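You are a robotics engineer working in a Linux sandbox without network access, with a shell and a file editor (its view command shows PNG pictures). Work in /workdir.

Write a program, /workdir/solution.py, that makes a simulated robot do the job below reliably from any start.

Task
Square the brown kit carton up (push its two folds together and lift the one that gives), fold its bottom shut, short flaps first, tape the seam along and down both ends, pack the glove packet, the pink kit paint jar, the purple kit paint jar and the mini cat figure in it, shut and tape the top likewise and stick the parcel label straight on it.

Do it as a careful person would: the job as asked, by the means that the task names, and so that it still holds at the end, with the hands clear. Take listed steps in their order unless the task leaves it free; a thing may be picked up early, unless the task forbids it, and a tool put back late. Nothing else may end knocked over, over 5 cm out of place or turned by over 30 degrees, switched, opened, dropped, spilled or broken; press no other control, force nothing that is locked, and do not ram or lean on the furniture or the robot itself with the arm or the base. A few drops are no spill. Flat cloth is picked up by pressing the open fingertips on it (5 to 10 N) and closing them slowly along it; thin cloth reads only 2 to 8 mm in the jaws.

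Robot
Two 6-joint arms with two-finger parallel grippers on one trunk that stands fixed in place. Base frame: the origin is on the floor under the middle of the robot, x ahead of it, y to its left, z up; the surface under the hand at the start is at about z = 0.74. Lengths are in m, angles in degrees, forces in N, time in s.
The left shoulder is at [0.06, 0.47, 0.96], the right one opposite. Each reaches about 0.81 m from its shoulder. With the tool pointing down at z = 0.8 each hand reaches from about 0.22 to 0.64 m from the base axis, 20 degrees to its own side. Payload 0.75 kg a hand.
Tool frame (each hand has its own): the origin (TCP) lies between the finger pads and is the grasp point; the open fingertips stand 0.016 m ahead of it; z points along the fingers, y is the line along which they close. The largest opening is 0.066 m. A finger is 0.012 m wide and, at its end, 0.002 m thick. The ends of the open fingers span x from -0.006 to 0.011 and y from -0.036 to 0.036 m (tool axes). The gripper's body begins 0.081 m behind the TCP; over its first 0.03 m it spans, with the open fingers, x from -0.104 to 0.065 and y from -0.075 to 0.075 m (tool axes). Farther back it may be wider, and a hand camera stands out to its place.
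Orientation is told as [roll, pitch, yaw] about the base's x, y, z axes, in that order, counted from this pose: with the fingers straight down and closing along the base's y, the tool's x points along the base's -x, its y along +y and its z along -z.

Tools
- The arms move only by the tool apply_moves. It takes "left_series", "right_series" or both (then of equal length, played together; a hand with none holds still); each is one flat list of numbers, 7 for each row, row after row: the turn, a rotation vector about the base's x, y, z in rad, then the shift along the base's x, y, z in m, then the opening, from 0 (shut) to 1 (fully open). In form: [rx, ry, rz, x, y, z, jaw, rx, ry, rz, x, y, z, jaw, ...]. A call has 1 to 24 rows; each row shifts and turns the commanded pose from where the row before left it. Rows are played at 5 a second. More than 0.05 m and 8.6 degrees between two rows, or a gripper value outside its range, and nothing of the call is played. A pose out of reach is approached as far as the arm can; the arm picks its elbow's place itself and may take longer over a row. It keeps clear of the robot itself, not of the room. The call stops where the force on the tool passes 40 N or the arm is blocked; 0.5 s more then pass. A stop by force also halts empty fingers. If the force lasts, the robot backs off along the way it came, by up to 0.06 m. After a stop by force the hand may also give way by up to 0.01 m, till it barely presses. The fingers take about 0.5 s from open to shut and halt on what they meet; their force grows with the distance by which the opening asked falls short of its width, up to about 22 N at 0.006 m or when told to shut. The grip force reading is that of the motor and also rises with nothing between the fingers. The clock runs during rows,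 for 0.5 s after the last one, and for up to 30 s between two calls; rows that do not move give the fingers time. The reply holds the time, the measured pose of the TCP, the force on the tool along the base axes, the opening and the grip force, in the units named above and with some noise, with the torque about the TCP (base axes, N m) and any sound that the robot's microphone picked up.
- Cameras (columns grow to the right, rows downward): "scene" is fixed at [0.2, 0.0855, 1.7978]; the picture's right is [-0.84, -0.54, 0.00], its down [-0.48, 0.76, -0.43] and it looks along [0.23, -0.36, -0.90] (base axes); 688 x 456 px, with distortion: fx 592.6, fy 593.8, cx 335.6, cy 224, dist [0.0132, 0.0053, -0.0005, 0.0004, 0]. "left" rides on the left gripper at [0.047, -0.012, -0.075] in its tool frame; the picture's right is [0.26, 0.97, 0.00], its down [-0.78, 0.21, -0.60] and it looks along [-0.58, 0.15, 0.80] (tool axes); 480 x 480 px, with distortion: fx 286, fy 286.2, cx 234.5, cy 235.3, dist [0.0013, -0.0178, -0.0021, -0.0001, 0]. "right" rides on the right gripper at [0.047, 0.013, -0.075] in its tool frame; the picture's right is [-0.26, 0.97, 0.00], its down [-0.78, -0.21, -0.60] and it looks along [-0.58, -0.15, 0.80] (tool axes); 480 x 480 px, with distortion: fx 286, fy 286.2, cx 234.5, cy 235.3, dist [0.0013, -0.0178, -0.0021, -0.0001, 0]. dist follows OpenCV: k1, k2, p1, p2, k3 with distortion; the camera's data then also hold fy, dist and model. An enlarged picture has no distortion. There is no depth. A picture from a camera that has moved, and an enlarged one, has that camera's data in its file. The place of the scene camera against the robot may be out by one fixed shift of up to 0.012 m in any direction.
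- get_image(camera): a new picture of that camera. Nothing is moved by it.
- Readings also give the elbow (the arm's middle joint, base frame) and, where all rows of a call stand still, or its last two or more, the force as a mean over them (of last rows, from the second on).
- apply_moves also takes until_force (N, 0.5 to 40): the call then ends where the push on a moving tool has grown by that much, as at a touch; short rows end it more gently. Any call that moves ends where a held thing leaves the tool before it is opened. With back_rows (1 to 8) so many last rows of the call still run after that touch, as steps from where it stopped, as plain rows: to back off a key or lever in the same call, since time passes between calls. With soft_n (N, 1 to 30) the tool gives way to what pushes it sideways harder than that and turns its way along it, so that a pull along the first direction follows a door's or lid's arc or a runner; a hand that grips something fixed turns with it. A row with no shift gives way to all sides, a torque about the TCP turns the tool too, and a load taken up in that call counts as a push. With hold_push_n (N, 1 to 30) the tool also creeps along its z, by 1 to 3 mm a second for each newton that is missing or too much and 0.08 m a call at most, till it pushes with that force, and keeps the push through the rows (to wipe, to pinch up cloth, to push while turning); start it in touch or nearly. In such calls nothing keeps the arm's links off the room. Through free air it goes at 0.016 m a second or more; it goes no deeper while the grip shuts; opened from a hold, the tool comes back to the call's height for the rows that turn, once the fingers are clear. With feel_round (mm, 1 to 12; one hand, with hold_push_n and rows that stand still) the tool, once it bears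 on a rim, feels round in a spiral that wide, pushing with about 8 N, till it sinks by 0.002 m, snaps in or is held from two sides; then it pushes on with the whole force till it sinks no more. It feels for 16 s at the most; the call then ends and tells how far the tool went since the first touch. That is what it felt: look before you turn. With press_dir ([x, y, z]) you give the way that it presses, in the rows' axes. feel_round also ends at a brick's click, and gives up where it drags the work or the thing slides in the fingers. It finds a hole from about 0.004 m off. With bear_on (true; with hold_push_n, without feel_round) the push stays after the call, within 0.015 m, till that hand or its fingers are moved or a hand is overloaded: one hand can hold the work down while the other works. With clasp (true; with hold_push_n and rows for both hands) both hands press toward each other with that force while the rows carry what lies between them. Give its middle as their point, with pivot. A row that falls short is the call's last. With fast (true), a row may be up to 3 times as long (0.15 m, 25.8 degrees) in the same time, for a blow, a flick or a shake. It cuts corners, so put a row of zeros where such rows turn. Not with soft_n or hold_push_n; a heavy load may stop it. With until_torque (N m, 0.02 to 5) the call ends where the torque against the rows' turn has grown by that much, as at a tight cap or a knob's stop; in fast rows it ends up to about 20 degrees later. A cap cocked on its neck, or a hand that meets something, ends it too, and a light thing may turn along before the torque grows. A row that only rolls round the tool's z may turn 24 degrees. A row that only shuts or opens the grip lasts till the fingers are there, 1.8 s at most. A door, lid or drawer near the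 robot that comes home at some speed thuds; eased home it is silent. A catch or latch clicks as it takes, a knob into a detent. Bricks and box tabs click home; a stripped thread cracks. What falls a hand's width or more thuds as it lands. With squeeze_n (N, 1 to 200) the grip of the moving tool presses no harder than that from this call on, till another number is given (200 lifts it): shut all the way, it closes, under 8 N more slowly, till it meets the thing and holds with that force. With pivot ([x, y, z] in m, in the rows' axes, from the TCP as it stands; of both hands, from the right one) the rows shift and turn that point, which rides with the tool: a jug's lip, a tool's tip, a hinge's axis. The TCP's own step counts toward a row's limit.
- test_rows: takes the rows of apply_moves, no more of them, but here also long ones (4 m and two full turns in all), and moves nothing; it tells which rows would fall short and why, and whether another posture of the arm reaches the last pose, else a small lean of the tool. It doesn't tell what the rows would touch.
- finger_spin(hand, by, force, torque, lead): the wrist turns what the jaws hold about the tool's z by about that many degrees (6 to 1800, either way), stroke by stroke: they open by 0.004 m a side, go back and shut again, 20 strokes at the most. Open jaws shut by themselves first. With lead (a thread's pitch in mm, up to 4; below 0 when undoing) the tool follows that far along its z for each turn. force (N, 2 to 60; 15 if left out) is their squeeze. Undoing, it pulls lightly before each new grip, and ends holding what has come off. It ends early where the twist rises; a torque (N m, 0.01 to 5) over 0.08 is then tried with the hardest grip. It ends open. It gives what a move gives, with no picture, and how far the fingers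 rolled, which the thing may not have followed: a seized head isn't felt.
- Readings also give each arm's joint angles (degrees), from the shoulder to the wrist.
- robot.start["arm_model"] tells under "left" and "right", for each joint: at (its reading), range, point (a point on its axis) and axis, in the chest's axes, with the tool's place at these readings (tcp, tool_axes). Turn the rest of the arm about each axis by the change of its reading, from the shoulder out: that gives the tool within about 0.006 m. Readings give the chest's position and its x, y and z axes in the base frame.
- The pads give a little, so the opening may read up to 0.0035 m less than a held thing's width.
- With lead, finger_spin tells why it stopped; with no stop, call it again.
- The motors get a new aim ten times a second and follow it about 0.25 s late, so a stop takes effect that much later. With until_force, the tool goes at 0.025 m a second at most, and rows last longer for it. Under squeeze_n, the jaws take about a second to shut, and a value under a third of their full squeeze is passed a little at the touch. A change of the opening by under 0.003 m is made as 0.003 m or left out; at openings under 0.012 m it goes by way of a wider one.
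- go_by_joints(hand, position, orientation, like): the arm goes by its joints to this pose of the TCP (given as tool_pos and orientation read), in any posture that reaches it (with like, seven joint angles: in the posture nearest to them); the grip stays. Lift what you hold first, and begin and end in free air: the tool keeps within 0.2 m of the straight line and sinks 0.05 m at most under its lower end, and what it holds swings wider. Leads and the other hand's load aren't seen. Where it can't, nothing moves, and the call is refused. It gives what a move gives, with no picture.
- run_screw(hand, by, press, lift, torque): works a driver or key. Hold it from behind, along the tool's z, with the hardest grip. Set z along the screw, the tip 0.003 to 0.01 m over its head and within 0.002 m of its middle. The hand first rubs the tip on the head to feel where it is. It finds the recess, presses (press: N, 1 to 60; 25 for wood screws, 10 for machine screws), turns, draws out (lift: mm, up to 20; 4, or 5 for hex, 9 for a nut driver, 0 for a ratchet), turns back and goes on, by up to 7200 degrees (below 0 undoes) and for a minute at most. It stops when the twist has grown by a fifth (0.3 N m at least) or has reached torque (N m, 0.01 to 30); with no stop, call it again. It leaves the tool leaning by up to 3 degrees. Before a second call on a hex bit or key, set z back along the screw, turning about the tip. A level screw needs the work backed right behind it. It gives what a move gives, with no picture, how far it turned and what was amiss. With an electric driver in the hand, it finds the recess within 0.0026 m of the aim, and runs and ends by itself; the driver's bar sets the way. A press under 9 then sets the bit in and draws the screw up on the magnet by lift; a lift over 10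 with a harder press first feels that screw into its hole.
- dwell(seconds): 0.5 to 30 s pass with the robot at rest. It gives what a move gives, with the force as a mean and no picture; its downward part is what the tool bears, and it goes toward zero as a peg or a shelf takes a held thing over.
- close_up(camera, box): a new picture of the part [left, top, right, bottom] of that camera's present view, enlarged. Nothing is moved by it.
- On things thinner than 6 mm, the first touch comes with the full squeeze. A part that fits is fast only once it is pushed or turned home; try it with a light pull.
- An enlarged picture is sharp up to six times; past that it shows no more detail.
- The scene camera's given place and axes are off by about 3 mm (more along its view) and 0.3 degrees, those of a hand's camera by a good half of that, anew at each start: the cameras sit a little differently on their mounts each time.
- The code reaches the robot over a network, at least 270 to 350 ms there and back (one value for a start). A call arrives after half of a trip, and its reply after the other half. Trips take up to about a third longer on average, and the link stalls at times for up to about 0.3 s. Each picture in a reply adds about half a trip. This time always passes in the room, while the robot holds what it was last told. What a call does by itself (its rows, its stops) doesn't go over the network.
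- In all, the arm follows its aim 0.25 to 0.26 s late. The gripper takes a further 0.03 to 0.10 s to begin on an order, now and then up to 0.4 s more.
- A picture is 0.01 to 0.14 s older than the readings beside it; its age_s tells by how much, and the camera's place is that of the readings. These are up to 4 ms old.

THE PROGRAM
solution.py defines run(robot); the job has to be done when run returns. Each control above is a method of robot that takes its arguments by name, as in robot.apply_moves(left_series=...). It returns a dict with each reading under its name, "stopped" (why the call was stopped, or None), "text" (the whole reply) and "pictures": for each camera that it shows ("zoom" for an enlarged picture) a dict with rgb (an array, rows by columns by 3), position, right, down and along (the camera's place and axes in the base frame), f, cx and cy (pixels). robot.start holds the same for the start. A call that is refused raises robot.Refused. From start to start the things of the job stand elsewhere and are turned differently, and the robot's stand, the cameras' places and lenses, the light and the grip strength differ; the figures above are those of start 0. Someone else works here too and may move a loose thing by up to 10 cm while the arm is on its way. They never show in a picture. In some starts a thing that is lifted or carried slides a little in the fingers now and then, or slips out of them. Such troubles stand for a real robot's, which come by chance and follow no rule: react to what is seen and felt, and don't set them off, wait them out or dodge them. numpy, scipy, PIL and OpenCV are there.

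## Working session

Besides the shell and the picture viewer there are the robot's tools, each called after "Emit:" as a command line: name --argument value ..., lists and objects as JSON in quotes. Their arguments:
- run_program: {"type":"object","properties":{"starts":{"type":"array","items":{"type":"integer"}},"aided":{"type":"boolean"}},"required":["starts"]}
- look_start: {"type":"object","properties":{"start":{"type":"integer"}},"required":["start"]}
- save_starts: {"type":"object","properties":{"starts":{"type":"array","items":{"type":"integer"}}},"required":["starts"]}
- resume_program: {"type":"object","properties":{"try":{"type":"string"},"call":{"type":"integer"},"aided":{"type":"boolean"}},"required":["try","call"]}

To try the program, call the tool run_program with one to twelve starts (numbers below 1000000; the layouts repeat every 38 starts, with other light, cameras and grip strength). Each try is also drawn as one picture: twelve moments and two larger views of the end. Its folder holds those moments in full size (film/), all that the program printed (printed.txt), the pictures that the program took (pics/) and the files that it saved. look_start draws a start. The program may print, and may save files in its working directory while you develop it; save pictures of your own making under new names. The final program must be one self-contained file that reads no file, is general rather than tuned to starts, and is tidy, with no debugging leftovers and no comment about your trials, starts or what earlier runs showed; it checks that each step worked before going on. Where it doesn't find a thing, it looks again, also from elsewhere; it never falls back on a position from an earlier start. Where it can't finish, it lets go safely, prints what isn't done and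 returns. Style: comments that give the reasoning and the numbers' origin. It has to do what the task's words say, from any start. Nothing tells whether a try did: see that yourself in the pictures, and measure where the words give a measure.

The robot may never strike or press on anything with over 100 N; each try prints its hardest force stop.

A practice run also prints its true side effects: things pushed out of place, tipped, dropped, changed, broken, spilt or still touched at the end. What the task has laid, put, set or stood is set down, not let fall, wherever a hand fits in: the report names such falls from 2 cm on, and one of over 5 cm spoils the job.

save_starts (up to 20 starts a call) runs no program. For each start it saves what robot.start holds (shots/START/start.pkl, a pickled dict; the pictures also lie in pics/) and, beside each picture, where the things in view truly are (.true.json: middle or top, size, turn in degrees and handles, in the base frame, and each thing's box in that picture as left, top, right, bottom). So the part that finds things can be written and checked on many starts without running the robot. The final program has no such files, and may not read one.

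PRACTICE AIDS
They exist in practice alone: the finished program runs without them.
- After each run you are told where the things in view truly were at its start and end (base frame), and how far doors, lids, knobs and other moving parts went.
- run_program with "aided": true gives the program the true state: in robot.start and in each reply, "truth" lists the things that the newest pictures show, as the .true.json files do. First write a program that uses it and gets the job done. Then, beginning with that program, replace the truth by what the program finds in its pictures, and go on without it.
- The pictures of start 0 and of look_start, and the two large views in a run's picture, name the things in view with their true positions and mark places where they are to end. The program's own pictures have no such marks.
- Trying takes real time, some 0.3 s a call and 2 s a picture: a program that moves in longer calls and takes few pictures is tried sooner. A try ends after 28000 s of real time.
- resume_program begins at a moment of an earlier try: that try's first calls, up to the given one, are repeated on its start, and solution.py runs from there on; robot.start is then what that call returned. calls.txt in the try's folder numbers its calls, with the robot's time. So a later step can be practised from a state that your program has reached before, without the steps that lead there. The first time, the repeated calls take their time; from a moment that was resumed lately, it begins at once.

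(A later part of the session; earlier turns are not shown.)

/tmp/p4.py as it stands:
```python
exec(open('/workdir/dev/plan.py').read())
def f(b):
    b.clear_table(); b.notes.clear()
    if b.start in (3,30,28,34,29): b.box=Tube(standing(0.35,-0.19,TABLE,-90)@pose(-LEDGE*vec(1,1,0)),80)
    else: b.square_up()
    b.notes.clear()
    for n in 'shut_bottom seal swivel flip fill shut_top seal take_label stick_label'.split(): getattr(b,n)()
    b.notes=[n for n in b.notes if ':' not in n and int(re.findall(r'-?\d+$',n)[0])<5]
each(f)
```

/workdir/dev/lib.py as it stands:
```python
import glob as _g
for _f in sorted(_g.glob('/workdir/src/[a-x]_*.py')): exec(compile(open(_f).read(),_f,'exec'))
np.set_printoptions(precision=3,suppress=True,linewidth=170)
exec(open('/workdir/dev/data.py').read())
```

```bash
cd /workdir && cat src/c_vision.py
```

```text
# ---------------------------------------------------------------- cameras


def nudge(p, about=np.zeros(3)):
    """A small correction: a shift p[:3] in mm and a turn p[3:] in degrees about a point."""
    R = spin(p[3:])
    return pose(p[:3] / 1000 + about - R @ about, R)


def camera_pose(picture):
    axes = np.column_stack([picture[name] for name in ('right', 'down', 'along')])
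    return pose(picture['position'], Rotation.from_matrix(axes).as_matrix())


class View:
    """A picture freed of distortion, with the camera's pose as the robot gave it."""

    def __init__(self, picture):
        f = picture['f']
        self.K = np.array([[f, 0, picture['cx']], [0, picture.get('fy', f), picture['cy']], [0, 0, 1]])
        rgb = np.asarray(picture['rgb'], np.float32)
        if picture.get('dist') is not None:
            rgb = cv2.undistort(rgb, self.K, np.array(picture['dist'], float))
        self.rgb = rgb
        self.given = self.T = camera_pose(picture)
        self.side = self.q = None  # the hand that carries the camera, and its arm's joint angles
        self.free = np.ones(rgb.shape[:2], np.float32)  # 0 where the robot hides the room
        self.colours = self.light = self.scale = None
        self.tints = {}

    def pixels(self, points, T=None):
        local = at(inv(self.T if T is None else T), points)
        return (local[..., :2] / np.maximum(local[..., 2:], 0.005)) * np.diag(self.K)[:2] + self.K[:2, 2]

    def rays(self, pixels):
        xy = (np.asarray(pixels, float) - self.K[:2, 2]) / np.diag(self.K)[:2]
        return np.concatenate([xy, np.ones(xy.shape[:-1] + (1,))], -1) @ self.T[:3, :3].T

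    def on_level(self, pixels, z):
        rays = self.rays(pixels)
        return self.T[:3, 3] + rays * ((z - self.T[2, 3]) / rays[..., 2:])

    def hide(self, points, margin=6):
        """Marks the convex hull of these points as hidden."""
        hull = cv2.convexHull(np.clip(self.pixels(points), -3000, 3000).astype(np.int32))
        cv2.fillConvexPoly(self.free, hull, 0)
        cv2.polylines(self.free, [hull], True, 0, 2 * margin)

    def hide_balls(self, points, radius):
        depths = at(inv(self.T), points)[:, 2]
        for pixel, depth in zip(np.clip(self.pixels(points), -3000, 3000).astype(int).tolist(), depths):
            if depth > radius + 0.01:
                cv2.circle(self.free, pixel, int(self.K[0, 0] * radius / depth) + 1, 0, -1)

    def look_up(self, image, points):
        """The image's values at these points, and how well each is seen, from 0 to 1."""
        pixels = self.pixels(points)
        return sample(image, pixels), sample(self.free, pixels)

    def balance(self):
        """Gives the colours as logarithms, relative to the grey table: brightness, red against
        green and blue against green. That takes out each camera's exposure and colour cast."""
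        logs = np.log(cv2.GaussianBlur(self.rgb, (0, 0), 0.7) + 6) @ np.float32([[1 / 3, 1, 0], [1 / 3, -1, -1], [1 / 3, 0, 1]])
        values, seen = self.look_up(logs, grid(TABLE)[24:-24:2, :-48:2])
        values = values[seen > 0.99] if (seen > 0.99).sum() > 50 else logs.reshape(-1, 3)
        grey = values[(np.abs(values[:, 1] - 0.02) < 0.16) & (np.abs(values[:, 2] + 0.06) < 0.16) & (values[:, 0] > 3.9)]
        self.colours = logs - np.median(grey if len(grey) > 20 else values, 0)
        self.light = self.colours[..., 0].copy()
        self.scale = self.K[0, 0] / max(self.T[2, 3] - TABLE, 0.15) / 1.2  # pixels to a metre, roughly


def grid(z):
    """Points 4 mm apart on a level over the table, as far as the hands reach."""
    x, y = np.meshgrid(np.arange(0.152, 0.82, 0.004), np.arange(-0.84, 0.58, 0.004), indexing='ij')
    return np.stack([x, y, np.full_like(x, z)], -1)


def sample(image, pixels):
    """The image's values at pixels given as a table; 0 beyond its border."""
    pixels = np.asarray(pixels, np.float32)
    return cv2.remap(image, pixels[..., 0], pixels[..., 1], cv2.INTER_LINEAR)


def finger_points(width):
    """The corners of each finger in the tool's frame: a thin triangle, 12 mm wide at its end."""
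    return [np.array([[x, sign * (width / 2 + y), z] for z, xs, ys in ((0.016, (-0.006, 0.008), (0, 0.003)),
                                                                       (-0.06, (-0.024, 0.024), (0, 0.022)))
                      for x in xs for y in ys]) for sign in (-1, 1)]


def edge_points(edges, step=0.008):
    """Points along edges (from, to), each with a second point that gives the edge's direction."""
    rows = []
    for a, b in edges:
        a, b = np.asarray(a, float), np.asarray(b, float)
        count = max(2, int(norm(b - a) / step))
        rows += [(p, p + 0.002 * unit(b - a)) for p in a + np.outer((np.arange(count) + 0.5) / count, b - a)]
    return np.array(rows)


def find_steps(view, image, points, reach, least):
    """Looks across each edge, within reach pixels, for where the image falls most steeply.

    Seen from the camera, an edge runs with its bright side on the left. Gives which points had
    such a step, the pixels where it lies and the edges' normals in the picture."""
    here, ahead = view.pixels(points[:, 0]), view.pixels(points[:, 1])
    along = (ahead - here) / np.maximum(np.linalg.norm(ahead - here, axis=1, keepdims=True), 1e-9)
    normal = np.column_stack([-along[:, 1], along[:, 0]])
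    offsets = np.arange(-reach - 2, reach + 2.1, 0.5)
    line = here[:, None] + offsets[None, :, None] * normal[:, None]
    profile = np.mean([sample(image, line + k * along[:, None]) for k in (-1.5, 0, 1.5)], 0)
    profile = ndimage.gaussian_filter1d(profile, 1.5, axis=1)
    free = ndimage.minimum_filter1d(sample(view.free, line), 9, axis=1)[:, 3:-3] > 0.99
    fall = np.where(free, profile[:, :-6] - profile[:, 6:], 0)
    best = np.argmax(fall[:, 1:-1] * (1 - 0.3 * (offsets[4:-4] / reach) ** 2), axis=1) + 1
    a, b, c = (fall[np.arange(len(best)), best + k] for k in (-1, 0, 1))
    found = (b > least) & (b >= a) & (b >= c) & (a > 0) & (c > 0) & free[:, free.shape[1] // 2]
    offset = offsets[3:-3][best] + 0.25 * (a - c) / np.minimum(a - 2 * b + c, -1e-9)
    return found, here + offset[:, None] * normal, normal


# Hue (the angle of blue against red, both taken against green), its tolerance, and the
# strength from which it counts in full; measured on the things themselves.
HUES = {'brown': (-55, 22, 0.27), 'pink': (28, 14, 0.35), 'purple': (61, 14, 0.35), 'blue': (145, 22, 0.45),
        'red': (-3, 12, 0.6), 'orange': (-56, 18, 0.75)}


def tint(view, name):
    """How much each pixel is of that colour, from 0 to 1."""
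    if name not in view.tints:
        light, red, blue = np.moveaxis(view.colours, -1, 0)
        strength = np.hypot(red, blue)
        if name in ('light', 'white'):
            image = np.clip(0.6 + light if name == 'light' else light / 0.25, 0, 1) * np.clip(2 - strength / 0.2, 0, 1)
        elif name == 'dark':
            image = np.clip((-0.2 - light) / 0.5, 0, 1)
        elif name == 'relief':  # grey with shading, as opposed to the even table
            slope = np.hypot(*np.gradient(cv2.GaussianBlur(light, (0, 0), view.scale / 2000))) * view.scale / 1000
            image = cv2.GaussianBlur(np.clip(slope / 0.03 - 0.3, 0, 1) * (strength < 0.16) * view.free, (0, 0), view.scale / 200)
        else:
            hue, tolerance, full = HUES[name]
            off = wrap(np.degrees(np.arctan2(blue, red)) - hue) / tolerance
            image = np.clip((strength / full - 0.2) / 0.8, 0, 1) * np.exp(-off ** 4) * np.clip((light + 1.6) / 0.5, 0, 1)
        view.tints[name] = image.astype(np.float32)
    return view.tints[name]


# A pattern is a list of level patches: (colour, weight, points in the thing's frame).


def rectangle(x0, x1, y0, y1, z, step=0.003):
    xs, ys = (a + (b - a) * (np.arange(n) + 0.5) / n
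              for a, b, n in ((a, b, int((b - a) / step) + 1) for a, b in ((x0, x1), (y0, y1))))
    return np.array([(x, y, z) for x in xs for y in ys])


def border(x0, x1, y0, y1, z, width, step=0.003):
    """A band round a rectangle, or within its edge if the width is negative."""
    grow, shrink = max(width, 0), max(-width, 0)
    a0, a1, b0, b1 = x0 - grow, x1 + grow, y0 - grow, y1 + grow
    x0, x1, y0, y1 = x0 + shrink, x1 - shrink, y0 + shrink, y1 - shrink
    return np.vstack([rectangle(*part, z, step) for part in
                      ((a0, x0, b0, b1), (x1, a1, b0, b1), (x0, x1, b0, y0), (x0, x1, y1, b1))])


def ring(inner, outer, z, step=0.0015):
    points = rectangle(-outer, outer, -outer, outer, z, step)
    radius = np.hypot(points[:, 0], points[:, 1])
    return points[(radius >= inner) & (radius < outer)]


def likeness(views, pattern, T):
    """How well the pictures show the pattern at T, up to about 1, and what share of it they see."""
    total, least = 0, 1
    for colour, weight, points in pattern:
        looks = np.array([view.look_up(tint(view, colour), at(T, points)[None]) for view in views])[:, :, 0]
        seen = looks[:, 1].sum(0)
        total += weight * (looks[:, 0] * looks[:, 1]).sum() / (seen.sum() + 0.02 * len(points))
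        least = min(least, np.minimum(seen, 1).mean())
    return total, least


def climb(score, steps, rounds=5):
    """The best offsets near 0 for a score, by trying steps that are halved in each round."""
    p, best = np.zeros(len(steps)), score(np.zeros(len(steps)))
    for step in np.outer(0.5 ** np.arange(rounds), steps):
        for _ in range(8):
            before = best
            for change in np.vstack([np.diag(step), -np.diag(step)]):
                trial = score(p + change)
                if trial > best:
                    p, best = p + change, trial
            if best == before:
                break
    return p


def slid(T, p):
    """T moved on the table by p[:2] and turned about its own upright axis by p[2]."""
    return pose(T[:3, 3] + vec(p[0], p[1], 0), rot(Z, p[2]) @ T[:3, :3])


def refine(score, T, turn, rounds=5):
    return slid(T, climb(lambda p: score(slid(T, p)), (0.004, 0.004, turn), rounds))


def plan(views, colour, z):
    """That colour's share at each point of the grid, over all the views that see the point."""
    points = grid(z)
    looks = np.array([view.look_up(tint(view, colour), points) for view in views])
    return ((looks[:, 0] * looks[:, 1]).sum(0) / (looks[:, 1].sum(0) + 0.3)).astype(np.float32)


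def search(views, pattern, height, yaws, allowed):
    """The pose, among the allowed points of the grid, at which the pattern shows best. Paint
    splashes and prints fall apart here, since the views agree only at a patch's true height."""
    plans = [plan(views, colour, height + points[:, 2].mean()) for colour, _, points in pattern]
    best = -np.inf, None
    for yaw in yaws:
        score = 0
        for shares, (_, weight, points) in zip(plans, pattern):
            cells = np.round((points @ rot(Z, yaw).T)[:, :2] / 0.004).astype(int)
            half = np.abs(cells).max()
            kernel = np.zeros((2 * half + 1,) * 2, np.float32)
            np.add.at(kernel, tuple((cells + half).T), weight / len(points))
            score = score + cv2.filter2D(shares, -1, kernel, borderType=cv2.BORDER_CONSTANT)
        score = np.where(allowed, score, -9)
        if score.max() > best[0]:
            best = score.max(), pose(grid(height).reshape(-1, 3)[score.argmax()], rot(Z, yaw))
    return best[1]


def draw_figure(balls, points, sight):
    """A white figure made of ellipsoids (middle, half axes), as seen along lines through these
    points: its brightness against the table under light from above, and where it is."""
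    local, way = (points[..., None, :] - balls[:, 0]) / balls[:, 1], sight / balls[:, 1]
    a, b, c = (way ** 2).sum(1), (local * way).sum(-1), (local ** 2).sum(-1) - 1
    root = b * b - a * c
    near = np.where(root > 0, (np.sqrt(np.abs(root)) - b) / a, -9)
    first = near.argmax(-1)
    hit = points + near.max(-1)[..., None] * sight
    normal = (hit - balls[first, 0]) / balls[first, 1] ** 2
    low, high = (balls[:, 0] - balls[:, 1]).min(0), (balls[:, 0] + balls[:, 1]).max(0)
    ground = points + sight * ((low[2] - points[..., 2:]) / sight[2])
    shadow = np.exp(-((ground[..., :2] / np.maximum((high - low)[:2] / 2, 0.025)) ** 2).sum(-1))
    inside = near.max(-1) > -9
    light = 0.25 * normal[..., 2] / np.linalg.norm(normal, axis=-1) + 0.18 * hit[..., 2] / high[2] - 0.075  # fitted to close-ups
    return np.where(inside, light, -0.6 * shadow).astype(np.float32), inside


def detail(image):
    return cv2.GaussianBlur(image, (0, 0), 0.7) - cv2.GaussianBlur(image, (0, 0), 2.5)


def match_figure(views, balls, middle, yaws, span=0.016):
    """The pose near that middle at which a drawing of the figure correlates best with the views."""
    step, half = 0.00125, 40
    reach = half + int(span / step)
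    x, y = np.mgrid[-reach:reach + 1, -reach:reach + 1] * step
    level = np.stack([x, y, 0 * x], -1)
    core = level[reach - half:reach + half + 1, reach - half:reach + half + 1]
    scores, total = np.zeros((len(yaws), *np.subtract(x.shape, 2 * half))), 0.15
    for view in views:
        sight = view.T[:3, 3] - middle
        light, free = view.look_up(view.light, middle + level)
        if unit(sight)[2] < 0.6 or free[reach - 24:reach + 25, reach - 24:reach + 25].mean() < 0.8:
            continue
        weight = min(view.K[0, 0] / norm(sight) / 1000, 1.5) ** 2
        total += weight
        light = detail(light)
        for k, yaw in enumerate(yaws):
            drawing, inside = draw_figure(balls, core @ rot(Z, yaw), unit(sight) @ rot(Z, yaw))
            drawing = detail(drawing)
            mask = cv2.dilate(inside.astype(np.float32), np.ones((3, 3)), iterations=4)
            add = lambda image, kernel: cv2.matchTemplate(image * free, kernel * mask, cv2.TM_CCORR)
            floor = 0.0003 * mask.sum()  # the pictures' grain
            fit = add(light, drawing) / np.sqrt((add(light ** 2, 1) + floor) * (add(1, drawing ** 2) + floor))
            scores[k] += weight * (0.2 * fit + 0.8 * ndimage.maximum_filter(fit, 3))  # the views disagree by a millimetre or two
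    k, i, j = np.unravel_index(scores.argmax(), scores.shape)
    return scores.max() / total, pose(middle + level[i + half, j + half], rot(Z, yaws[k]))
```

```bash
cd /workdir && cat src/x_dev.py; cat dev/p4.py
```

```text
import pickle,warnings,base64,itertools,zlib,sys,traceback
TOPCLASS=[c for c in list(globals().values()) if isinstance(c,type) and issubclass(c,Body)][-1]
warnings.simplefilter('ignore')
V=vec; P=itertools.product
def r3(v,n=3): return np.round(np.asarray(v,float),n).tolist() if n else np.round(v).astype(int).tolist()
def mm(v): return r3(np.asarray(v)*1e3,0)
def log(*a):
    with open('log.txt','a') as f: print(*a,file=f)
def freeze(o):
    n=type(o).__name__
    if n=='View': return ('@',n,dict(K=o.K,given=o.given,T=o.T,free=np.ones(o.free.shape,np.uint8),side=None))
    if n in ('Arm','Tube','Box'): return ('@',n,freeze(o.__dict__))
    return {k:freeze(v) for k,v in o.items()} if isinstance(o,dict) else o
def thaw(o):
    if isinstance(o,tuple) and len(o)==3 and isinstance(o[0],str) and o[0]=='@':
        n=object.__new__(globals()[o[1]]); n.__dict__.update(thaw(o[2])); return n
    return {k:thaw(v) for k,v in o.items()} if isinstance(o,dict) else o
def true_tube(T):
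    """T: name -> truth entry. The flat frame (6 dof) and the angle."""
    g=lambda k:T.get('brown kit carton '+k); W=[g(w+' wall')['now'] if w!='back' else 180-g('back wall')['now'] for w in ('left','right','back') if g(w+' wall')]
    if not W: return None
    a=np.mean(W); u=V(cos(a),0,sin(a)); n=V(-sin(a),0,cos(a)); M={'front':V(0.11,0,BOARD),'back':V(0.11,0,BOARD)+0.15*u,'left':V(0,0,BOARD)+0.075*u,'right':V(0.22,0,BOARD)+0.075*u}
    O={'back':Z,'left':n,'right':-n}; A=[];B=[]
    for w,p in M.items():
        h=0.051 if w in ('front','back') else 0.047
        for end,s in (('top',1),('bottom',-1)):
            t=g(f'{w} {end} flap')
            if t: A.append(p+s*h*Y); B.append(t['pivot'])
        t=g(w+' wall')
        if t: A.append(p+O[w]*BOARD/2); B.append(t['centre'])
    if 'brown kit carton' in T: A.append(M['front']-Z*BOARD/2); B.append(T['brown kit carton']['centre'])
    if len(A)<4: return None
    A,B=np.array(A),np.array(B); R=Rotation.align_vectors(B-B.mean(0),A-A.mean(0))[0].as_matrix()
    return Tube(pose(B.mean(0)-R@A.mean(0),R),a)
def true_box(T,like,gauge):
    t=true_tube(T)
    if t is None: return None
    t.frame=gauge@t.frame
    if isinstance(like,Tube): return t
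    b=t.as_box(); end='bottom'
    if b.frame[2,2]<0: b.frame=b.frame@pose((0,0,-HEIGHT),rot(Y,180)); b.skew=-b.skew; end='top'
    if b.frame[:3,0]@like.frame[:3,0]<0: b.frame=b.frame@pose(R=rot(Z,180))
    b.flaps=dict(like.flaps); b.seen=[]
    for w in ('front','back','left','right'):
        f=T.get(f'brown kit carton {w} {end} flap')
        if f: k=min(SIDES,key=lambda k:norm(b.hinge(k,0)[:3,3]-at(gauge,f['pivot']))); b.flaps[k]=f['now']; b.seen.append(k)
    return b
def show(b):
    if b is None: return 'none'
    K=b.frame; s=f"{mm(K[:3,3])} h{heading(K[:3,0]):.1f}"+(f" tilt{np.degrees(np.arccos(min(K[2,2],1))):.0f}" if K[2,2]<0.9995 else '')
    return s+(f" a{b.angle:.1f}" if isinstance(b,Tube) else f" sk{b.skew:.1f} "+' '.join(f"{k[0]}{v:.0f}{'' if k in getattr(b,'seen',SIDES) else '?'}" for k,v in b.flaps.items()))
class Bot(TOPCLASS):
    cheat=False; verbose=False
    def __init__(s,robot,states=()):
        st=[x for x in states if abs(x['t']-robot.start['t'])<0.02] or ([min(states,key=lambda x:np.abs(x['arms']['left'][2]['q']-np.delete(robot.start['left_joint angles'],2)).sum())] if states and robot.start['t']>0 else [])
        if st:
            s.__dict__.update(thaw(st[0])); s.robot=robot; s.left,s.right=s.arms['left'],s.arms['right']; log('resumed',s.n); s.__dict__.setdefault('homes',{h:s.choose_home(h) for h in HANDS})
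        else:
            s.n=0; s.t=0; s.truth={}; s.now={}; s.gauge=np.eye(4); s.done=[]; s.tag=''; TOPCLASS.__init__(s,robot); s.note(robot.start)
    def ck(s,name):
        pickle.dump(freeze({k:v for k,v in s.__dict__.items() if k not in ('robot','left','right','last','verbose','cheat','overview')}),open(f'ck_{name}.pkl','wb')); open('cks.txt','a').write(f'{name} {s.n} {s.t:.0f}\n')
    def note(s,r):
        if r.get('truth') and r.get('pictures'):
            s.now={}
            for t in r['truth']: s.now[t['name']+('2' if t['name'] in s.now else '')]=t
            s.truth.update(s.now)
        elif r.get('truth'):
            s.now={}
            for t in r['truth']: s.now[t['name']+('2' if t['name'] in s.now else '')]=t
    def call(s,name,**k):
        r=TOPCLASS.call(s,name,**k); s.n+=1; s.t=r.get('t',s.t); s.note(r); s.last=r
        extra=[l for l in r['text'].split('\n') if l and not l.startswith(('left_','right_','chest','t:','taken')) and 'joints allow' not in l and 'of its own' not in l and 'so far' not in l and ('heard' not in l or 'thud' in l) and l!=r['stopped']]
        if extra or r['stopped']: log(s.n,'!!',re.sub(r'stopped in|: the force on the tool passed its limit|\(the readings.*stop\)|; the commanded pose.*|hand|, approached as far as the arm can','',f"{r['stopped'] or ''} {extra or ''}"),s.where())
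        for c,p in (r.get('pictures') or {}).items():
            p=dict(p,rgb=cv2.imencode('.png',np.asarray(p['rgb'],np.uint8))[1])
            pickle.dump(dict(pic=p,cam=k.get('camera'),state=freeze({k:v for k,v in s.__dict__.items() if k in ('arms','box','places','gauge','front','left_edge','overhead_fix','mounts','mount_fix','homes')}),truth=r.get('truth'),tag=s.where()),open(f'shot_{s.n:04d}.pkl','wb'))
        return r
    def where(s):
        return '>'.join(dict.fromkeys(f.name for f in traceback.extract_stack() if hasattr(TOPCLASS,f.name) and f.name not in ('call','play','move','swing','look','look_down','find_box','best')))
    def tb(s): return true_box(s.now,s.box,s.gauge)
    def say(s,tag='',hands=HANDS):
        log(s.n,tag,*[f"{h[0].upper()}{mm(s.arms[h].lag)}w{s.arms[h].width*1e3:.1f}" for h in hands],show(s.tb()))
    def rate(s,*a,**k): s.found=TOPCLASS.rate(s,*a,**k); return s.found
    def best(s,side,make,*a,**k):
        o=TOPCLASS.best(s,side,make,*a,**k); s.rate(side,[make(*o)],*a[1:4])
        if s.verbose==1 or s.found[0]<0.004: log(s.n,'best',s.where(),side,[r3(x,2) if np.ndim(x)<2 else '.' for x in o],mm(s.found[0]))
        return o
    def trace(s,*a,**k):
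        s.tr=True; r=TOPCLASS.trace(s,*a,**k); s.tr=False; return r
    def move(s,*a,**k):
        r=TOPCLASS.move(s,*a,**k)
        print(s.n,s.where(),*[f"{h[0].upper()}{mm(s.arms[h].lag)}w{s.arms[h].width*1e3:.1f}" for h in HANDS],show(s.tb()) if s.box else '',file=open('moves.txt','a'))
        return r
    def survey(s):
        TOPCLASS.survey(s); s.call('get_image',camera='scene'); t=true_tube(s.now)
        if t: s.gauge=s.box.frame@inv(standing(*t.frame[:2,3],TABLE,heading(t.frame[:3,0])))
        log('flat',show(s.box),'gauge',mm(at(s.gauge,(0.4,-0.1,TABLE))-V(0.4,-0.1,TABLE)),f'{heading(s.gauge[:3,0]):.1f} edges {s.front:.3f} {s.left_edge:.3f}',*[f'{n[:4]}{s.off(n)}' for n in s.places if n!=LEAFLET])
    def true_place(s,name,like=None):
        like=s.places[name] if like is None else like
        key={PACKET:'glove packet',CAT:'mini cat figure',FEEDER:'parcel label',EMPTY:'none',GUN:'red tape gun'}.get(name,'jar')
        L=[s.gauge@pose(t['centre'],rot(Z,t['yaw']))@pose((0.0365,0.009,0) if name==GUN else (0,0,0)) for k,t in s.now.items() if key in k and 'centre' in t]
        return min(L,key=lambda K:norm((K-like)[:3,3])) if L else None
    def off(s,name):
        K=s.true_place(name)
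        return '?' if K is None else mm((s.places[name]-K)[:2,3])+([] if 'jar' in name else [round(wrap(heading(s.places[name][:3,0])-heading(K[:3,0]),180))])
    def check_place(s,side,name):
        r=TOPCLASS.check_place(s,side,name); (r is None or s.verbose==1 or name in (GUN,FEEDER) and max(np.abs(s.off(name)) if s.off(name)!='?' else [0])>3) and log(s.n,'check',name[:4],None if r is None else 'ok',s.off(name)); return r
    def find_again(s,name):
        TOPCLASS.find_again(s,name); log(s.n,'AGAIN',name,mm(s.places[name][:3,3]),s.off(name))
    def carry(s,side,name,plan,*a):
        r=TOPCLASS.carry(s,side,name,plan,*a); (not r or s.verbose==1) and log(s.n,'carry',side,name[:4],r,mm(plan[2][:3,3]),'lean',round(np.degrees(np.arccos(min(1,-plan[0][2,2]))))); return r
    def report(s,t): log(s.n,'RETRY',t,traceback.format_exc().count('') and '>'.join(f.name for f in traceback.extract_tb(sys.exc_info()[2])[1:]))
    def find_box(s,**k):
        K=s.box.frame; est=dict(getattr(s.box,'flaps',{}))
        try: TOPCLASS.find_box(s,**k)
        finally:
            t=s.tb(); b=s.box; e=''
            if t:
                m=FLAT_MIDDLE if isinstance(b,Tube) else 0*X; d=(at(b.frame,m)-at(t.frame,m))[:2]; h=wrap(heading(b.frame[:3,0])-heading(t.frame[:3,0]))
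                if norm(d)>0.003 or abs(h)>1.2: e+=f' ERR{mm(d)},{h:.1f}'
                e+=''.join(f' {n[0]}~{b.flaps[n]:.0f}' for n in est if abs(b.flaps[n]-t.flaps[n])>5)+(f' a~{b.angle:.0f}' if not est and abs(b.angle-t.angle)>5 else '')
                d=(t.frame-K)[:2,3]; h=wrap(heading(t.frame[:3,0])-heading(K[:3,0]))
                if norm(d)>0.008 or abs(h)>3: e+=f' moved{mm(d)},{h:.0f}'
            log(s.n,s.where().replace('>insist','').split('>')[-1][:9],re.sub(r', (7[34].|91.|84.)\]',']',show(t)+e).replace(', ',','))
    def unbend(s,st,fl,*a):
        t=s.tb(); TOPCLASS.unbend(s,st,fl,*a)
        if s.verbose==1: log(s.n,'unbend',*[f'{n} est {abs(s.box.flaps[n])*1.445+17:.0f} true {t.flaps[n] if t else 0:.0f}' for n in fl.values()])
    def plan_room(s): r=TOPCLASS.plan_room(s); any(r) and log(s.n,'ROOM',r); return r
    def push_feeder(s,g,w): n=FEEDER if FEEDER in s.places else EMPTY; a=s.places[n]; TOPCLASS.push_feeder(s,g,w); a is not s.places[n] and log(s.n,'pushed',mm(at(inv(g),s.places[n][:3,3])),round(heading((inv(g)@s.places[n])[:3,0])))
    def pin_ledge(s,w,h): r=TOPCLASS.pin_ledge(s,w,h); log(s.n,'pin',*w,f'h{h*1e3:.1f} miss {r*1e3:.1f} e{s.err*1e3:.0f}',mm(s.left.lag)); return r
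    def feel_table(s,*a): s.err=TOPCLASS.feel_table(s,*a); return s.err
    def true_gun(s):
        t=s.now.get('red tape gun'); N=s.right.tcp@inv(GUN_HOLD)
        if not t: return None
        c,h=at(s.gauge,t['centre']),at(s.gauge,t['handles'][0])
        f=lambda p:np.r_[(N[:3,:3]@spin(p)@V(-.0936,-.0176,0)-(h-c))*1e3,np.degrees(np.arccos((N[:3,:3]@spin(p))[2,2]))-t['tilt'],p*0.01]
        p=least_squares(f,np.ones(3)*.1).x; R=N[:3,:3]@spin(p); s.inhand=p
        return pose(c+R@V(.0365,.009,0),R)
    def gunsay(s,tag='',face=None,file='log.txt'):
        log=lambda *a:print(*a,file=open(file,'a'))
        G=s.true_gun(); b=s.tb()
        if G is None or b is None: return log(s.n,tag,'?')
        N=s.right.tcp@inv(GUN_HOLD); p=at(inv(b.frame),at(G,ROLLER))
        if face: p=V((p-face[0])@face[1],p[1],(p-face[0])@face[2])
        log(s.n,tag,mm(p),'in hand',r3(s.inhand,0),mm(at(inv(N),at(G,ROLLER))-ROLLER),'box',mm(at(inv(s.box.frame),b.frame[:3,3])))
    def sight_gun(s):
        r=TOPCLASS.sight_gun(s); G=s.true_gun(); log(s.n,f'sight {r:.2f} droop {-np.degrees(turn_between(GUN_HOLD,s.hold))[1]:.1f}','' if G is None else f'true {s.inhand[1]:.1f}'); return r
    def roll(s,face,along,slope,off):
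        r=TOPCLASS.roll(s,face,along,slope,off); k='F' if face is END else 'S'
        if isinstance(s.verbose,str) and k in s.verbose: s.gunsay(f'{k} {along*1e3:.0f} {off*1e3:.0f} {r or ""}',face)
        s.gunsay(f'{k} {along*1e3:.0f} {off*1e3:.0f} {r or ""}',face,'rolls.txt')
        s.tag+=(' '+k if off>0.01 and s.tag[-1:]!=k else '')+''.join(f" {'' if x=='rip' else x}{along*1e3:.0f}" for x in r)
        if r and off<0.01 and 'red tape gun' in s.now and s.tb(): G=s.true_gun(); s.lat=getattr(s,'lat',[])+[(at(inv(s.tb().frame),at(G,ROLLER))[1]*1e3,s.inhand[2])]
        return r
    def seam_taped(s): r=TOPCLASS.seam_taped(s); t=s.tb(); t and r!=(t.flaps['left']>80) and log(s.n,'TAPE CHECK WRONG',r); return r
    def travel(s,side,T,boxes,width=None):
        q=s.arms[side].joints_for(T,0.005); c=1 if q is None else s.room(side,boxes,width).clearance(q)
        c<0.003 and log(s.n,'tight travel',s.where(),side,mm(c)); return TOPCLASS.travel(s,side,T,boxes,width)
    def tape(s):
        s.tag=''; s.lat=[]
        try: return TOPCLASS.tape(s)
        finally: log(s.n,'tape',re.sub(r'(?<=\d) (?=-?\d)',',',s.tag),*(['| lat,rot',r3(np.min(s.lat,0),0),r3(np.max(s.lat,0),0)] if s.lat else []))
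    def pack(s): TOPCLASS.pack(s); s.go_home(*HANDS); s.look_down(s.box.frame[:3,3],0.15); s.inbox()
    def stick_label(s):
        TOPCLASS.stick_label(s); t=s.now.get('parcel label'); K=s.tb().frame; log(s.n,'LABEL',t and (mm(at(inv(K)@s.gauge,t['centre'])),round(wrap(t['yaw']+heading(s.gauge[:3,0])-heading(K[:3,0])+90,180)-90*0),t['tilt']))
    def find_label(s,v,near):
        r=TOPCLASS.find_label(s,v,near); t=s.now.get('parcel label'); K=s.box.frame
        log(s.n,f'label seen {r[0]:.2f}',mm(at(inv(K),r[1][:3,3])),round(wrap(heading((inv(K)@r[1])[:3,0])+90,180),1),'true',t and (mm(at(inv(K)@s.gauge,t['centre'])),round(wrap(t['yaw']+heading(s.gauge[:3,0])-heading(K[:3,0])+90,180)),t['tilt']),s.label_hold,'box',s.tb() and mm(at(inv(K),s.tb().frame[:3,3]))); return r
    def seal_bottom(s): s.seal()
    def seal_top(s): s.seal()
    def inbox(s):
        log(s.n,'in box',[(k[:5],mm(at(inv(s.box.frame)@s.gauge,V(*t['centre']))),round(wrap(t['yaw']-heading(s.box.frame[:3,0]),180)),t['tilt']) for k,t in s.now.items() if ('jar' in k or 'cat' in k or 'glove' in k) and 'centre' in t])
    def steps(s,*names):
        for n in names:
            if n in s.done: continue
            try: getattr(s,n)()
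            except Exception as e: log('TROUBLE' if isinstance(e,Trouble) else 'ERROR',n,repr(e),'>'.join(f'{f.name}' for f in traceback.extract_tb(e.__traceback__)[1:]),'' if isinstance(e,Trouble) else traceback.extract_tb(e.__traceback__)[-1].line); s.call('get_image',camera='scene'); return False
            s.done.append(n); s.ck(n)
        return True
ALL='survey make_room square_up shut_bottom seal_bottom swivel flip fill shut_top seal_top take_label stick_label put_back'.split()
exec(open('/workdir/dev/plan.py').read())
def f(b):
    b.make_room(); b.square_up(); b.notes.clear()
    for n in 'shut_bottom seal swivel flip fill shut_top seal take_label stick_label put_back'.split(): getattr(b,n)()
    b.notes=[n for n in b.notes if n[:2]=='L:' or ':' not in n and int(re.findall(r'-?\d+$',n)[0])<5]
each(f)
```

```bash
cd /workdir && cat /tmp/c4.py; cat dev/plan.py; cat exp/h1.py; echo ------; cat exp/h2.py
```

```text
exec(open('/workdir/dev/lib.py').read())
from multiprocessing import Pool
G=pickle.load(open('/tmp/catgroups.pkl','rb'))
def one(g):
    L=[reload_shot(f) for f in g['fs']]; b=L[-1][0]; vs=[v for _,v in L]; t=g['t'][0]
    sc,K=b.match(CAT,vs,t+V(0.02,0,0),0.14,fallen=(False,True)); fa,F_=b.match(CAT,vs,t,0.3,decoys=[t+0.03*r for r in RING[::3]]+[t],fallen=(False,True)); p=F_[:3,3]
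    near=min([(gap(p[None],b.things([m for m in b.places if m!=n])),n) for n in b.places if n!=CAT]+[(gap(p[None],b.box.parts()),'box'),(p[0]-b.front,'front'),(b.left_edge-p[1],'left')])
    n=sum(v.look_up(v.light,p[None,None])[1].item()>0.5 for v in vs)
    return (fa,f"{g['fs'][0][5:-14]:12}{len(vs)} {sc:.2f}/{fa:.2f} {mm(p)} seen {n} {near[1]} {near[0]*1e3:.0f}")
with Pool(2) as p: print('\n'.join(x[1] for x in sorted(p.map(one,G))[::-1][:16]))
"""kinematic stand-in: Dry(start) has the true layout and perfect arms"""
exec(open('/workdir/dev/lib.py').read())
import sys,traceback,copy
DB=pickle.load(open('/workdir/dev/db.pkl','rb')); FRICTION[:]=0; SAG[:]=0
class Fake:
    class Refused(Exception): pass
    def __init__(s,start):
        s.start=pickle.load(open(f'/workdir/shots/{start}/start.pkl','rb')); s.rd=dict(s.start); s.n=s.rows=0; s.cmd={}; s.hold=0.002
        for h in HANDS: s.put(h,HOME[h]); s.start.update({k:v for k,v in s.rd.items() if k!='pictures'})
    def put(s,h,T):
        q=ik(h,T); s.cmd[h]=T
        if q is not None: s.rd[h+'_joint angles']=list(np.insert(q,2,0))
        s.rd[h+'_tool_pos']=list(T[:3,3]); s.rd[h+'_orientation']=Rotation.from_matrix(T[:3,:3]@DOWN.T).as_euler('xyz',degrees=True)
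    def reply(s): s.n+=1; return dict(s.rd,text='',stopped=None,pictures={})
    def apply_moves(s,left_series=None,right_series=None,**k):
        s.rows+=len(left_series or right_series)//7
        for h,r in (('left',left_series),('right',right_series)):
            if r:
                T=s.cmd[h]
                for row in np.reshape(r,(-1,7)): T=pose(T[:3,3]+row[3:6],Rotation.from_rotvec(row[:3]).as_matrix()@T[:3,:3])
                s.put(h,T); s.rd[h+'_grip_width']=max(row[6]*0.066,s.hold if 'squeeze_n' in k or s.rd[h+'_grip_width']==s.hold else 0)
        return s.reply()
    def __getattr__(s,n): return lambda **k:s.reply()
class Dry(TOPCLASS):
    def __init__(s,start):
        F=Fake(start); st=pickle.load(open(f'/workdir/shots/{start}/start.pkl','rb')); R=copy.copy(F.start)
        s.mk=None; F.start=st; TOPCLASS.__init__(s,F)
        for h in HANDS: s.arms[h].read(F.rd); s.arms[h].restart()
        d=DB[start]; s.places=dict(d['places']); s.box=Tube(d['flat']); s.front,s.left_edge=d['edges'] or (0.25,0.42)
        s.places.setdefault(LEAFLET,standing(0.68,-0.25,TABLE,0)); s.places.setdefault(GUN,standing(0.52,-0.64,0.769,5)); s.notes=[]; s.start=start
    def ck(s,n): pass
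    def lower(s,sides,*a,**k): return s.arms[list(sides)[0]].tcp[2,3]-0.006
    def pin_ledge(s,w,h): K=s.box.frame; TOPCLASS.pin_ledge(s,w,h); s.box.frame=K; return 0
    def roll(s,face,along,slope,off):
        TOPCLASS.roll(s,face,along,slope,off); return ['rip'] if off<0 else []
    def check_label(s): pass
    def aim_label(s): s.notes.append(f'L:{s.label_hold}')
    def sight_gun(s): return 1
    def match(s,*a,**k): return 0,None
    def look_down(s,*a): pass
    def seam_taped(s): return True
    def feel_table(s,*a): TOPCLASS.feel_table(s,*a); return 0
    def check_place(s,side,name): return np.eye(4)
    def report(s,t): raise
    def unbend(s,st,fl,*a):
        TOPCLASS.unbend(s,st,fl,*a)
    def check_pinch(s,side): pass
    def find_box(s,*a,**k): s.go_home(*HANDS); return True
    def find_again(s,name): raise Trouble('find again '+name)
    def rate(s,*a,**k): s.found=TOPCLASS.rate(s,*a,**k); return s.found
    def best(s,side,make,*a,**k):
        o=TOPCLASS.best(s,side,make,*a,**k); s.rate(side,[make(*o)],*a[1:4]); s.notes.append(f"{sys._getframe(1).f_code.co_name[:6]}.{side[0]}{s.found[0]*1e3:.0f}"); s.way=o; return o
    def pick(s,side,name,T):
        s.robot.hold=SIZES[name][1]; s.notes.append(f"{side[0]}:{name[:3]}{np.degrees(np.arccos(min(1,-T[2,2]))):.0f}"); return TOPCLASS.pick(s,side,name,T)
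    def take_gun(s): s.robot.hold=0.022; TOPCLASS.take_gun(s)
    def return_gun(s): TOPCLASS.return_gun(s); s.robot.hold=0.002
    def release(s,*a): s.robot.hold=0.002; return TOPCLASS.release(s,*a)
def each(f,starts=None):
    from multiprocessing import Pool
    global _f; _f=f
    with Pool(2) as p:
        for line in p.imap(_one,starts or [int(a) for a in sys.argv[1:]] or range(38)): print(line,flush=True)
def _one(start):
    b=Dry(start); t0=time.time()
    try: r=_f(b) or ''
    except Trouble as e: r=f'TROUBLE {e} in '+'>'.join(f.name for f in traceback.extract_tb(e.__traceback__)[2:])
    return f"{start} {' '.join(b.notes)} {r} [{b.robot.n} calls {b.robot.rows} rows {time.time()-t0:.0f}s]"
def why(b,side,path,boxes,width=0.0):
    arm=b.arms[side]; out=[]
    for T in path:
        q=arm.joints_for(T)
        if q is None: out.append('ik'); continue
        R=b.room(side,[],width); pts=at(T,R.points); g=[gap(pts,[x]) for x in boxes]; k=int(np.argmin(g))
        w=R.points[np.argmin([gap(p[None],[boxes[k]]) for p in pts])]
        out.append(f"s{slack(side,q)*1e3:.0f} a{R.clearance(q)*1e3:.0f} g{g[k]*1e3:.0f}#{k-len(boxes)}{mm(w)} q{r3(q,0)}")
    return '\n   '.join(out)
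def from_ck(run,name):
    b=Dry(int(run.split('start')[1])%38); st=thaw(pickle.load(open(f'/workdir/runs/{run}/ck_{name}.pkl','rb')))
    for k in ('box','places','front','left_edge','homes'): setattr(b,k,st[k])
    for h in HANDS:
        a=b.arms[h]; s=st['arms'][h]; a.zero,a.base=s.zero,s.base; b.robot.put(h,fk(h,s.aim)); b.robot.rd[h+'_grip_width']=s.width; a.read(b.robot.rd); a.restart(); a.jaw=s.jaw
    return b
class B2(Bot):
    drop=None; watch=False
    def call(s,name,**k):
        if s.drop and name=='apply_moves' and s.drop[0]+'_series' in k and 'travel' in s.where():
            side,share=s.drop; r=np.reshape(k[side+'_series'],(-1,7)); i=int(share*len(r)); r[i:,6]=np.minimum(r[i:,6]*0+(s.arms[side].width+0.012)/0.066,1); s.arms[side].jaw=r[-1,6]
            k[side+'_series']=[float(x) for x in r.ravel()]; s.drop=None; s.dropped=(i,len(r))
        r=Bot.call(s,name,**k)
        if s.watch and name=='apply_moves':
            t=s.now.get('mini cat figure'); t and s.right.tcp[1,3]>-0.3 and log(s.n,s.where()[-30:],'R',mm(s.right.tcp[:3,3]),r3(s.right.tcp[:3,2],2),f'w{s.right.width*1e3:.0f}',mm(at(s.gauge,V(*t['centre']))),t['yaw'],t['tilt'])
        return r
    def rest(s,name,near):
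        s.go_home(*HANDS); s.call('get_image',camera='scene')
        key={PACKET:'glove packet',CAT:'mini cat figure',GUN:'red tape gun'}.get(name,'jar')
        L=[t for k,t in s.now.items() if key in k and 'centre' in t and (key!='jar' or norm(at(s.gauge,V(*t['centre']))[:2]-s.places[PINK if name==PURPLE else PURPLE][:2,3])>0.015)]
        if not L: log(s.n,'DROP',name,s.dropped,'unseen'); return None
        t=L[0]; c=at(s.gauge,V(*t['centre'])); log(s.n,'DROP',name,s.dropped,mm(c),t['yaw'],t['tilt'],'handles' in t and t['handles'] and mm(V(*t['handles'][0])-t['centre']))
        s.places[name]=standing(*c[:2],near,0)
        if t['tilt']>10: s.look_closer(name,c); return None
        return s.true_place(name)
def run(robot):
    b=B2(robot,STATES); b.steps('survey'); rng=np.random.default_rng(int(abs(robot.start['left_tool_pos'][0])*1e5))
    if b.plan_room()[0]>0.18:
        b.watch=True; b.steps('make_room'); return
    for name in (PINK,PACKET,PURPLE):
        try:
            for k in range(2):
                z=TABLE+SIZES[name][2]/2
                spots=[pose((rng.uniform(0.3,0.5),rng.uniform(-0.05,0.3),z)) for _ in range(40)]
                spots=[K for K in spots if norm((K-b.places[name])[:2,3])>0.14 and gap(K[:3,3][None],b.things([name]))>0.05][:3]
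                plan=b.plan_carry('left',name,spots,False)
                if not plan or not b.pick('left',name,plan[0]): break
                b.drop='left',rng.uniform(0.1,0.8); b.travel('left',shifted(plan[1],rng.uniform(0.06,0.15)*Z),b.around()); b.left.load=np.zeros((0,3)); b.shift('left',0.03*Z)
                K=b.rest(name,z)
                if K is None: break
                b.places[name]=K
        except Trouble as e: log('trouble',e); b.left.load=np.zeros((0,3)); b.places.setdefault(name,pose((0.4,0.5,0.76)))
    flat=b.box; box=Box(standing(0.36,-0.115,UPRIGHT,125)); box.flaps.update(dict.fromkeys(SIDES,90)); home=b.places[GUN]
    try:
        for k in range(5):
            b.box=flat; b.take_gun(); b.box=box; first=b.gun_on(END,-0.052,135,0.025); last=shifted(b.gun_on(SEAM,0.1,UPRIGHT_GUN),0.045*Z)
            if k%3==2:
                b.drop='right',rng.uniform(0.2,0.9); b.travel('right',first,b.around())
            else:
                b.travel('right',first,b.around()); b.travel('right',last,b.around())
                b.drop='right',rng.uniform(0.15,0.8); b.travel('right',shifted(home@b.hold,0.07*Z),b.around())
            b.right.load=np.zeros((0,3)); b.gun_home=None; b.box=flat; b.shift('right',0.03*Z)
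            K=b.rest(GUN,0.769)
            if K is None: break
            b.places[GUN]=K
    except Trouble as e: log('trouble',e)
------
class B2(Bot):
    def tr_(s,key):
        t=s.now.get(key); return t and (mm(at(s.gauge,V(*t['centre']))),t['yaw'],t['tilt'])
    def find_again(s,name):
        TOPCLASS.find_again(s,name); K=s.places[name]
        log(s.n,'AGAIN',name,mm((K@MIDDLES.get(name,np.eye(4)))[:3,3]),round(heading(K[:3,0])),r3(K[2,:3],1),'true',s.tr_({GUN:'red tape gun',CAT:'mini cat figure'}.get(name,'')))
    def tip_gun(s): log(s.n,'tip'); TOPCLASS.tip_gun(s)
def run(robot):
    b=B2(robot,STATES); b.steps('survey'); rng=np.random.default_rng(int(abs(robot.start['left_tool_pos'][0])*1e5))
    try:
        b.clear_table([])
        for k in range(2):
            spots=[pose((rng.uniform(0.3,0.55),rng.uniform(-0.05,0.3),TABLE+0.0385)) for _ in range(60)]
            spots=[K for K in spots if gap(K[:3,3][None],b.things([CAT]))>0.09][:3]
            plan=b.plan_carry('left',CAT,spots,False)
            if not plan or not b.pick('left',CAT,plan[0]): break
            b.travel('left',shifted(plan[1],0.09*Z),b.around()); b.grip('left',0.05,rest=2); b.left.load=np.zeros((0,3)); b.places[CAT]=plan[2]; b.shift('left',0.03*Z); b.find_again(CAT)
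            for n in range(5):
                if not toppled(b.places[CAT]): break
                h,pl=next(((h,pl) for h in HANDS for pl in [b.plan_parking(h,CAT)] if pl),(None,None))
                if not pl: log('no plan'); break
                r=b.carry(h,CAT,pl); b.go_home(h); log(b.n,'cat',h,'lying' if toppled(pl[2]) else 'up',r,b.tr_('mini cat figure'))
            if toppled(b.places[CAT]): break
    except Trouble as e: log('trouble',e); b.left.load=np.zeros((0,3)); b.places.setdefault(CAT,pose((0.4,0.5,0.76)))
    flat=b.box; box=Box(standing(0.36,-0.115,UPRIGHT,125)); box.flaps.update(dict.fromkeys(SIDES,90))
    try:
        for k in range(3):
            b.take_gun(); b.box=box; q0=b.right.joints_for(shifted(b.gun_on(SEAM,0.1,UPRIGHT_GUN),0.045*Z)); b.box=flat
            q1=b.right.joints_for(shifted(b.gun_home@b.hold,0.07*Z),0.005); sh=rng.uniform(0.4,0.75); q=q0+(q1-q0)*sh
            for up in (0,0.03,0.06,0.09):
                T=shifted(b.right.true_pose(q),up*Z); qq=b.right.joints_for(T)
                if qq is not None and b.room('right',b.around()).clearance(qq)>0.015: break
            b.travel('right',T,b.around()); b.grip('right',0.05,rest=3); b.shift('right',0.04*Z); b.grip('right',0,rest=3); log(b.n,'DROP',round(sh,2),mm(T[:3,3]))
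            with suppress(Trouble): b.check_gun()
            b.withdraw(); b.move_gun(b.gun_home); log(b.n,'BACK')
    except Trouble as e: log('trouble',e)
```

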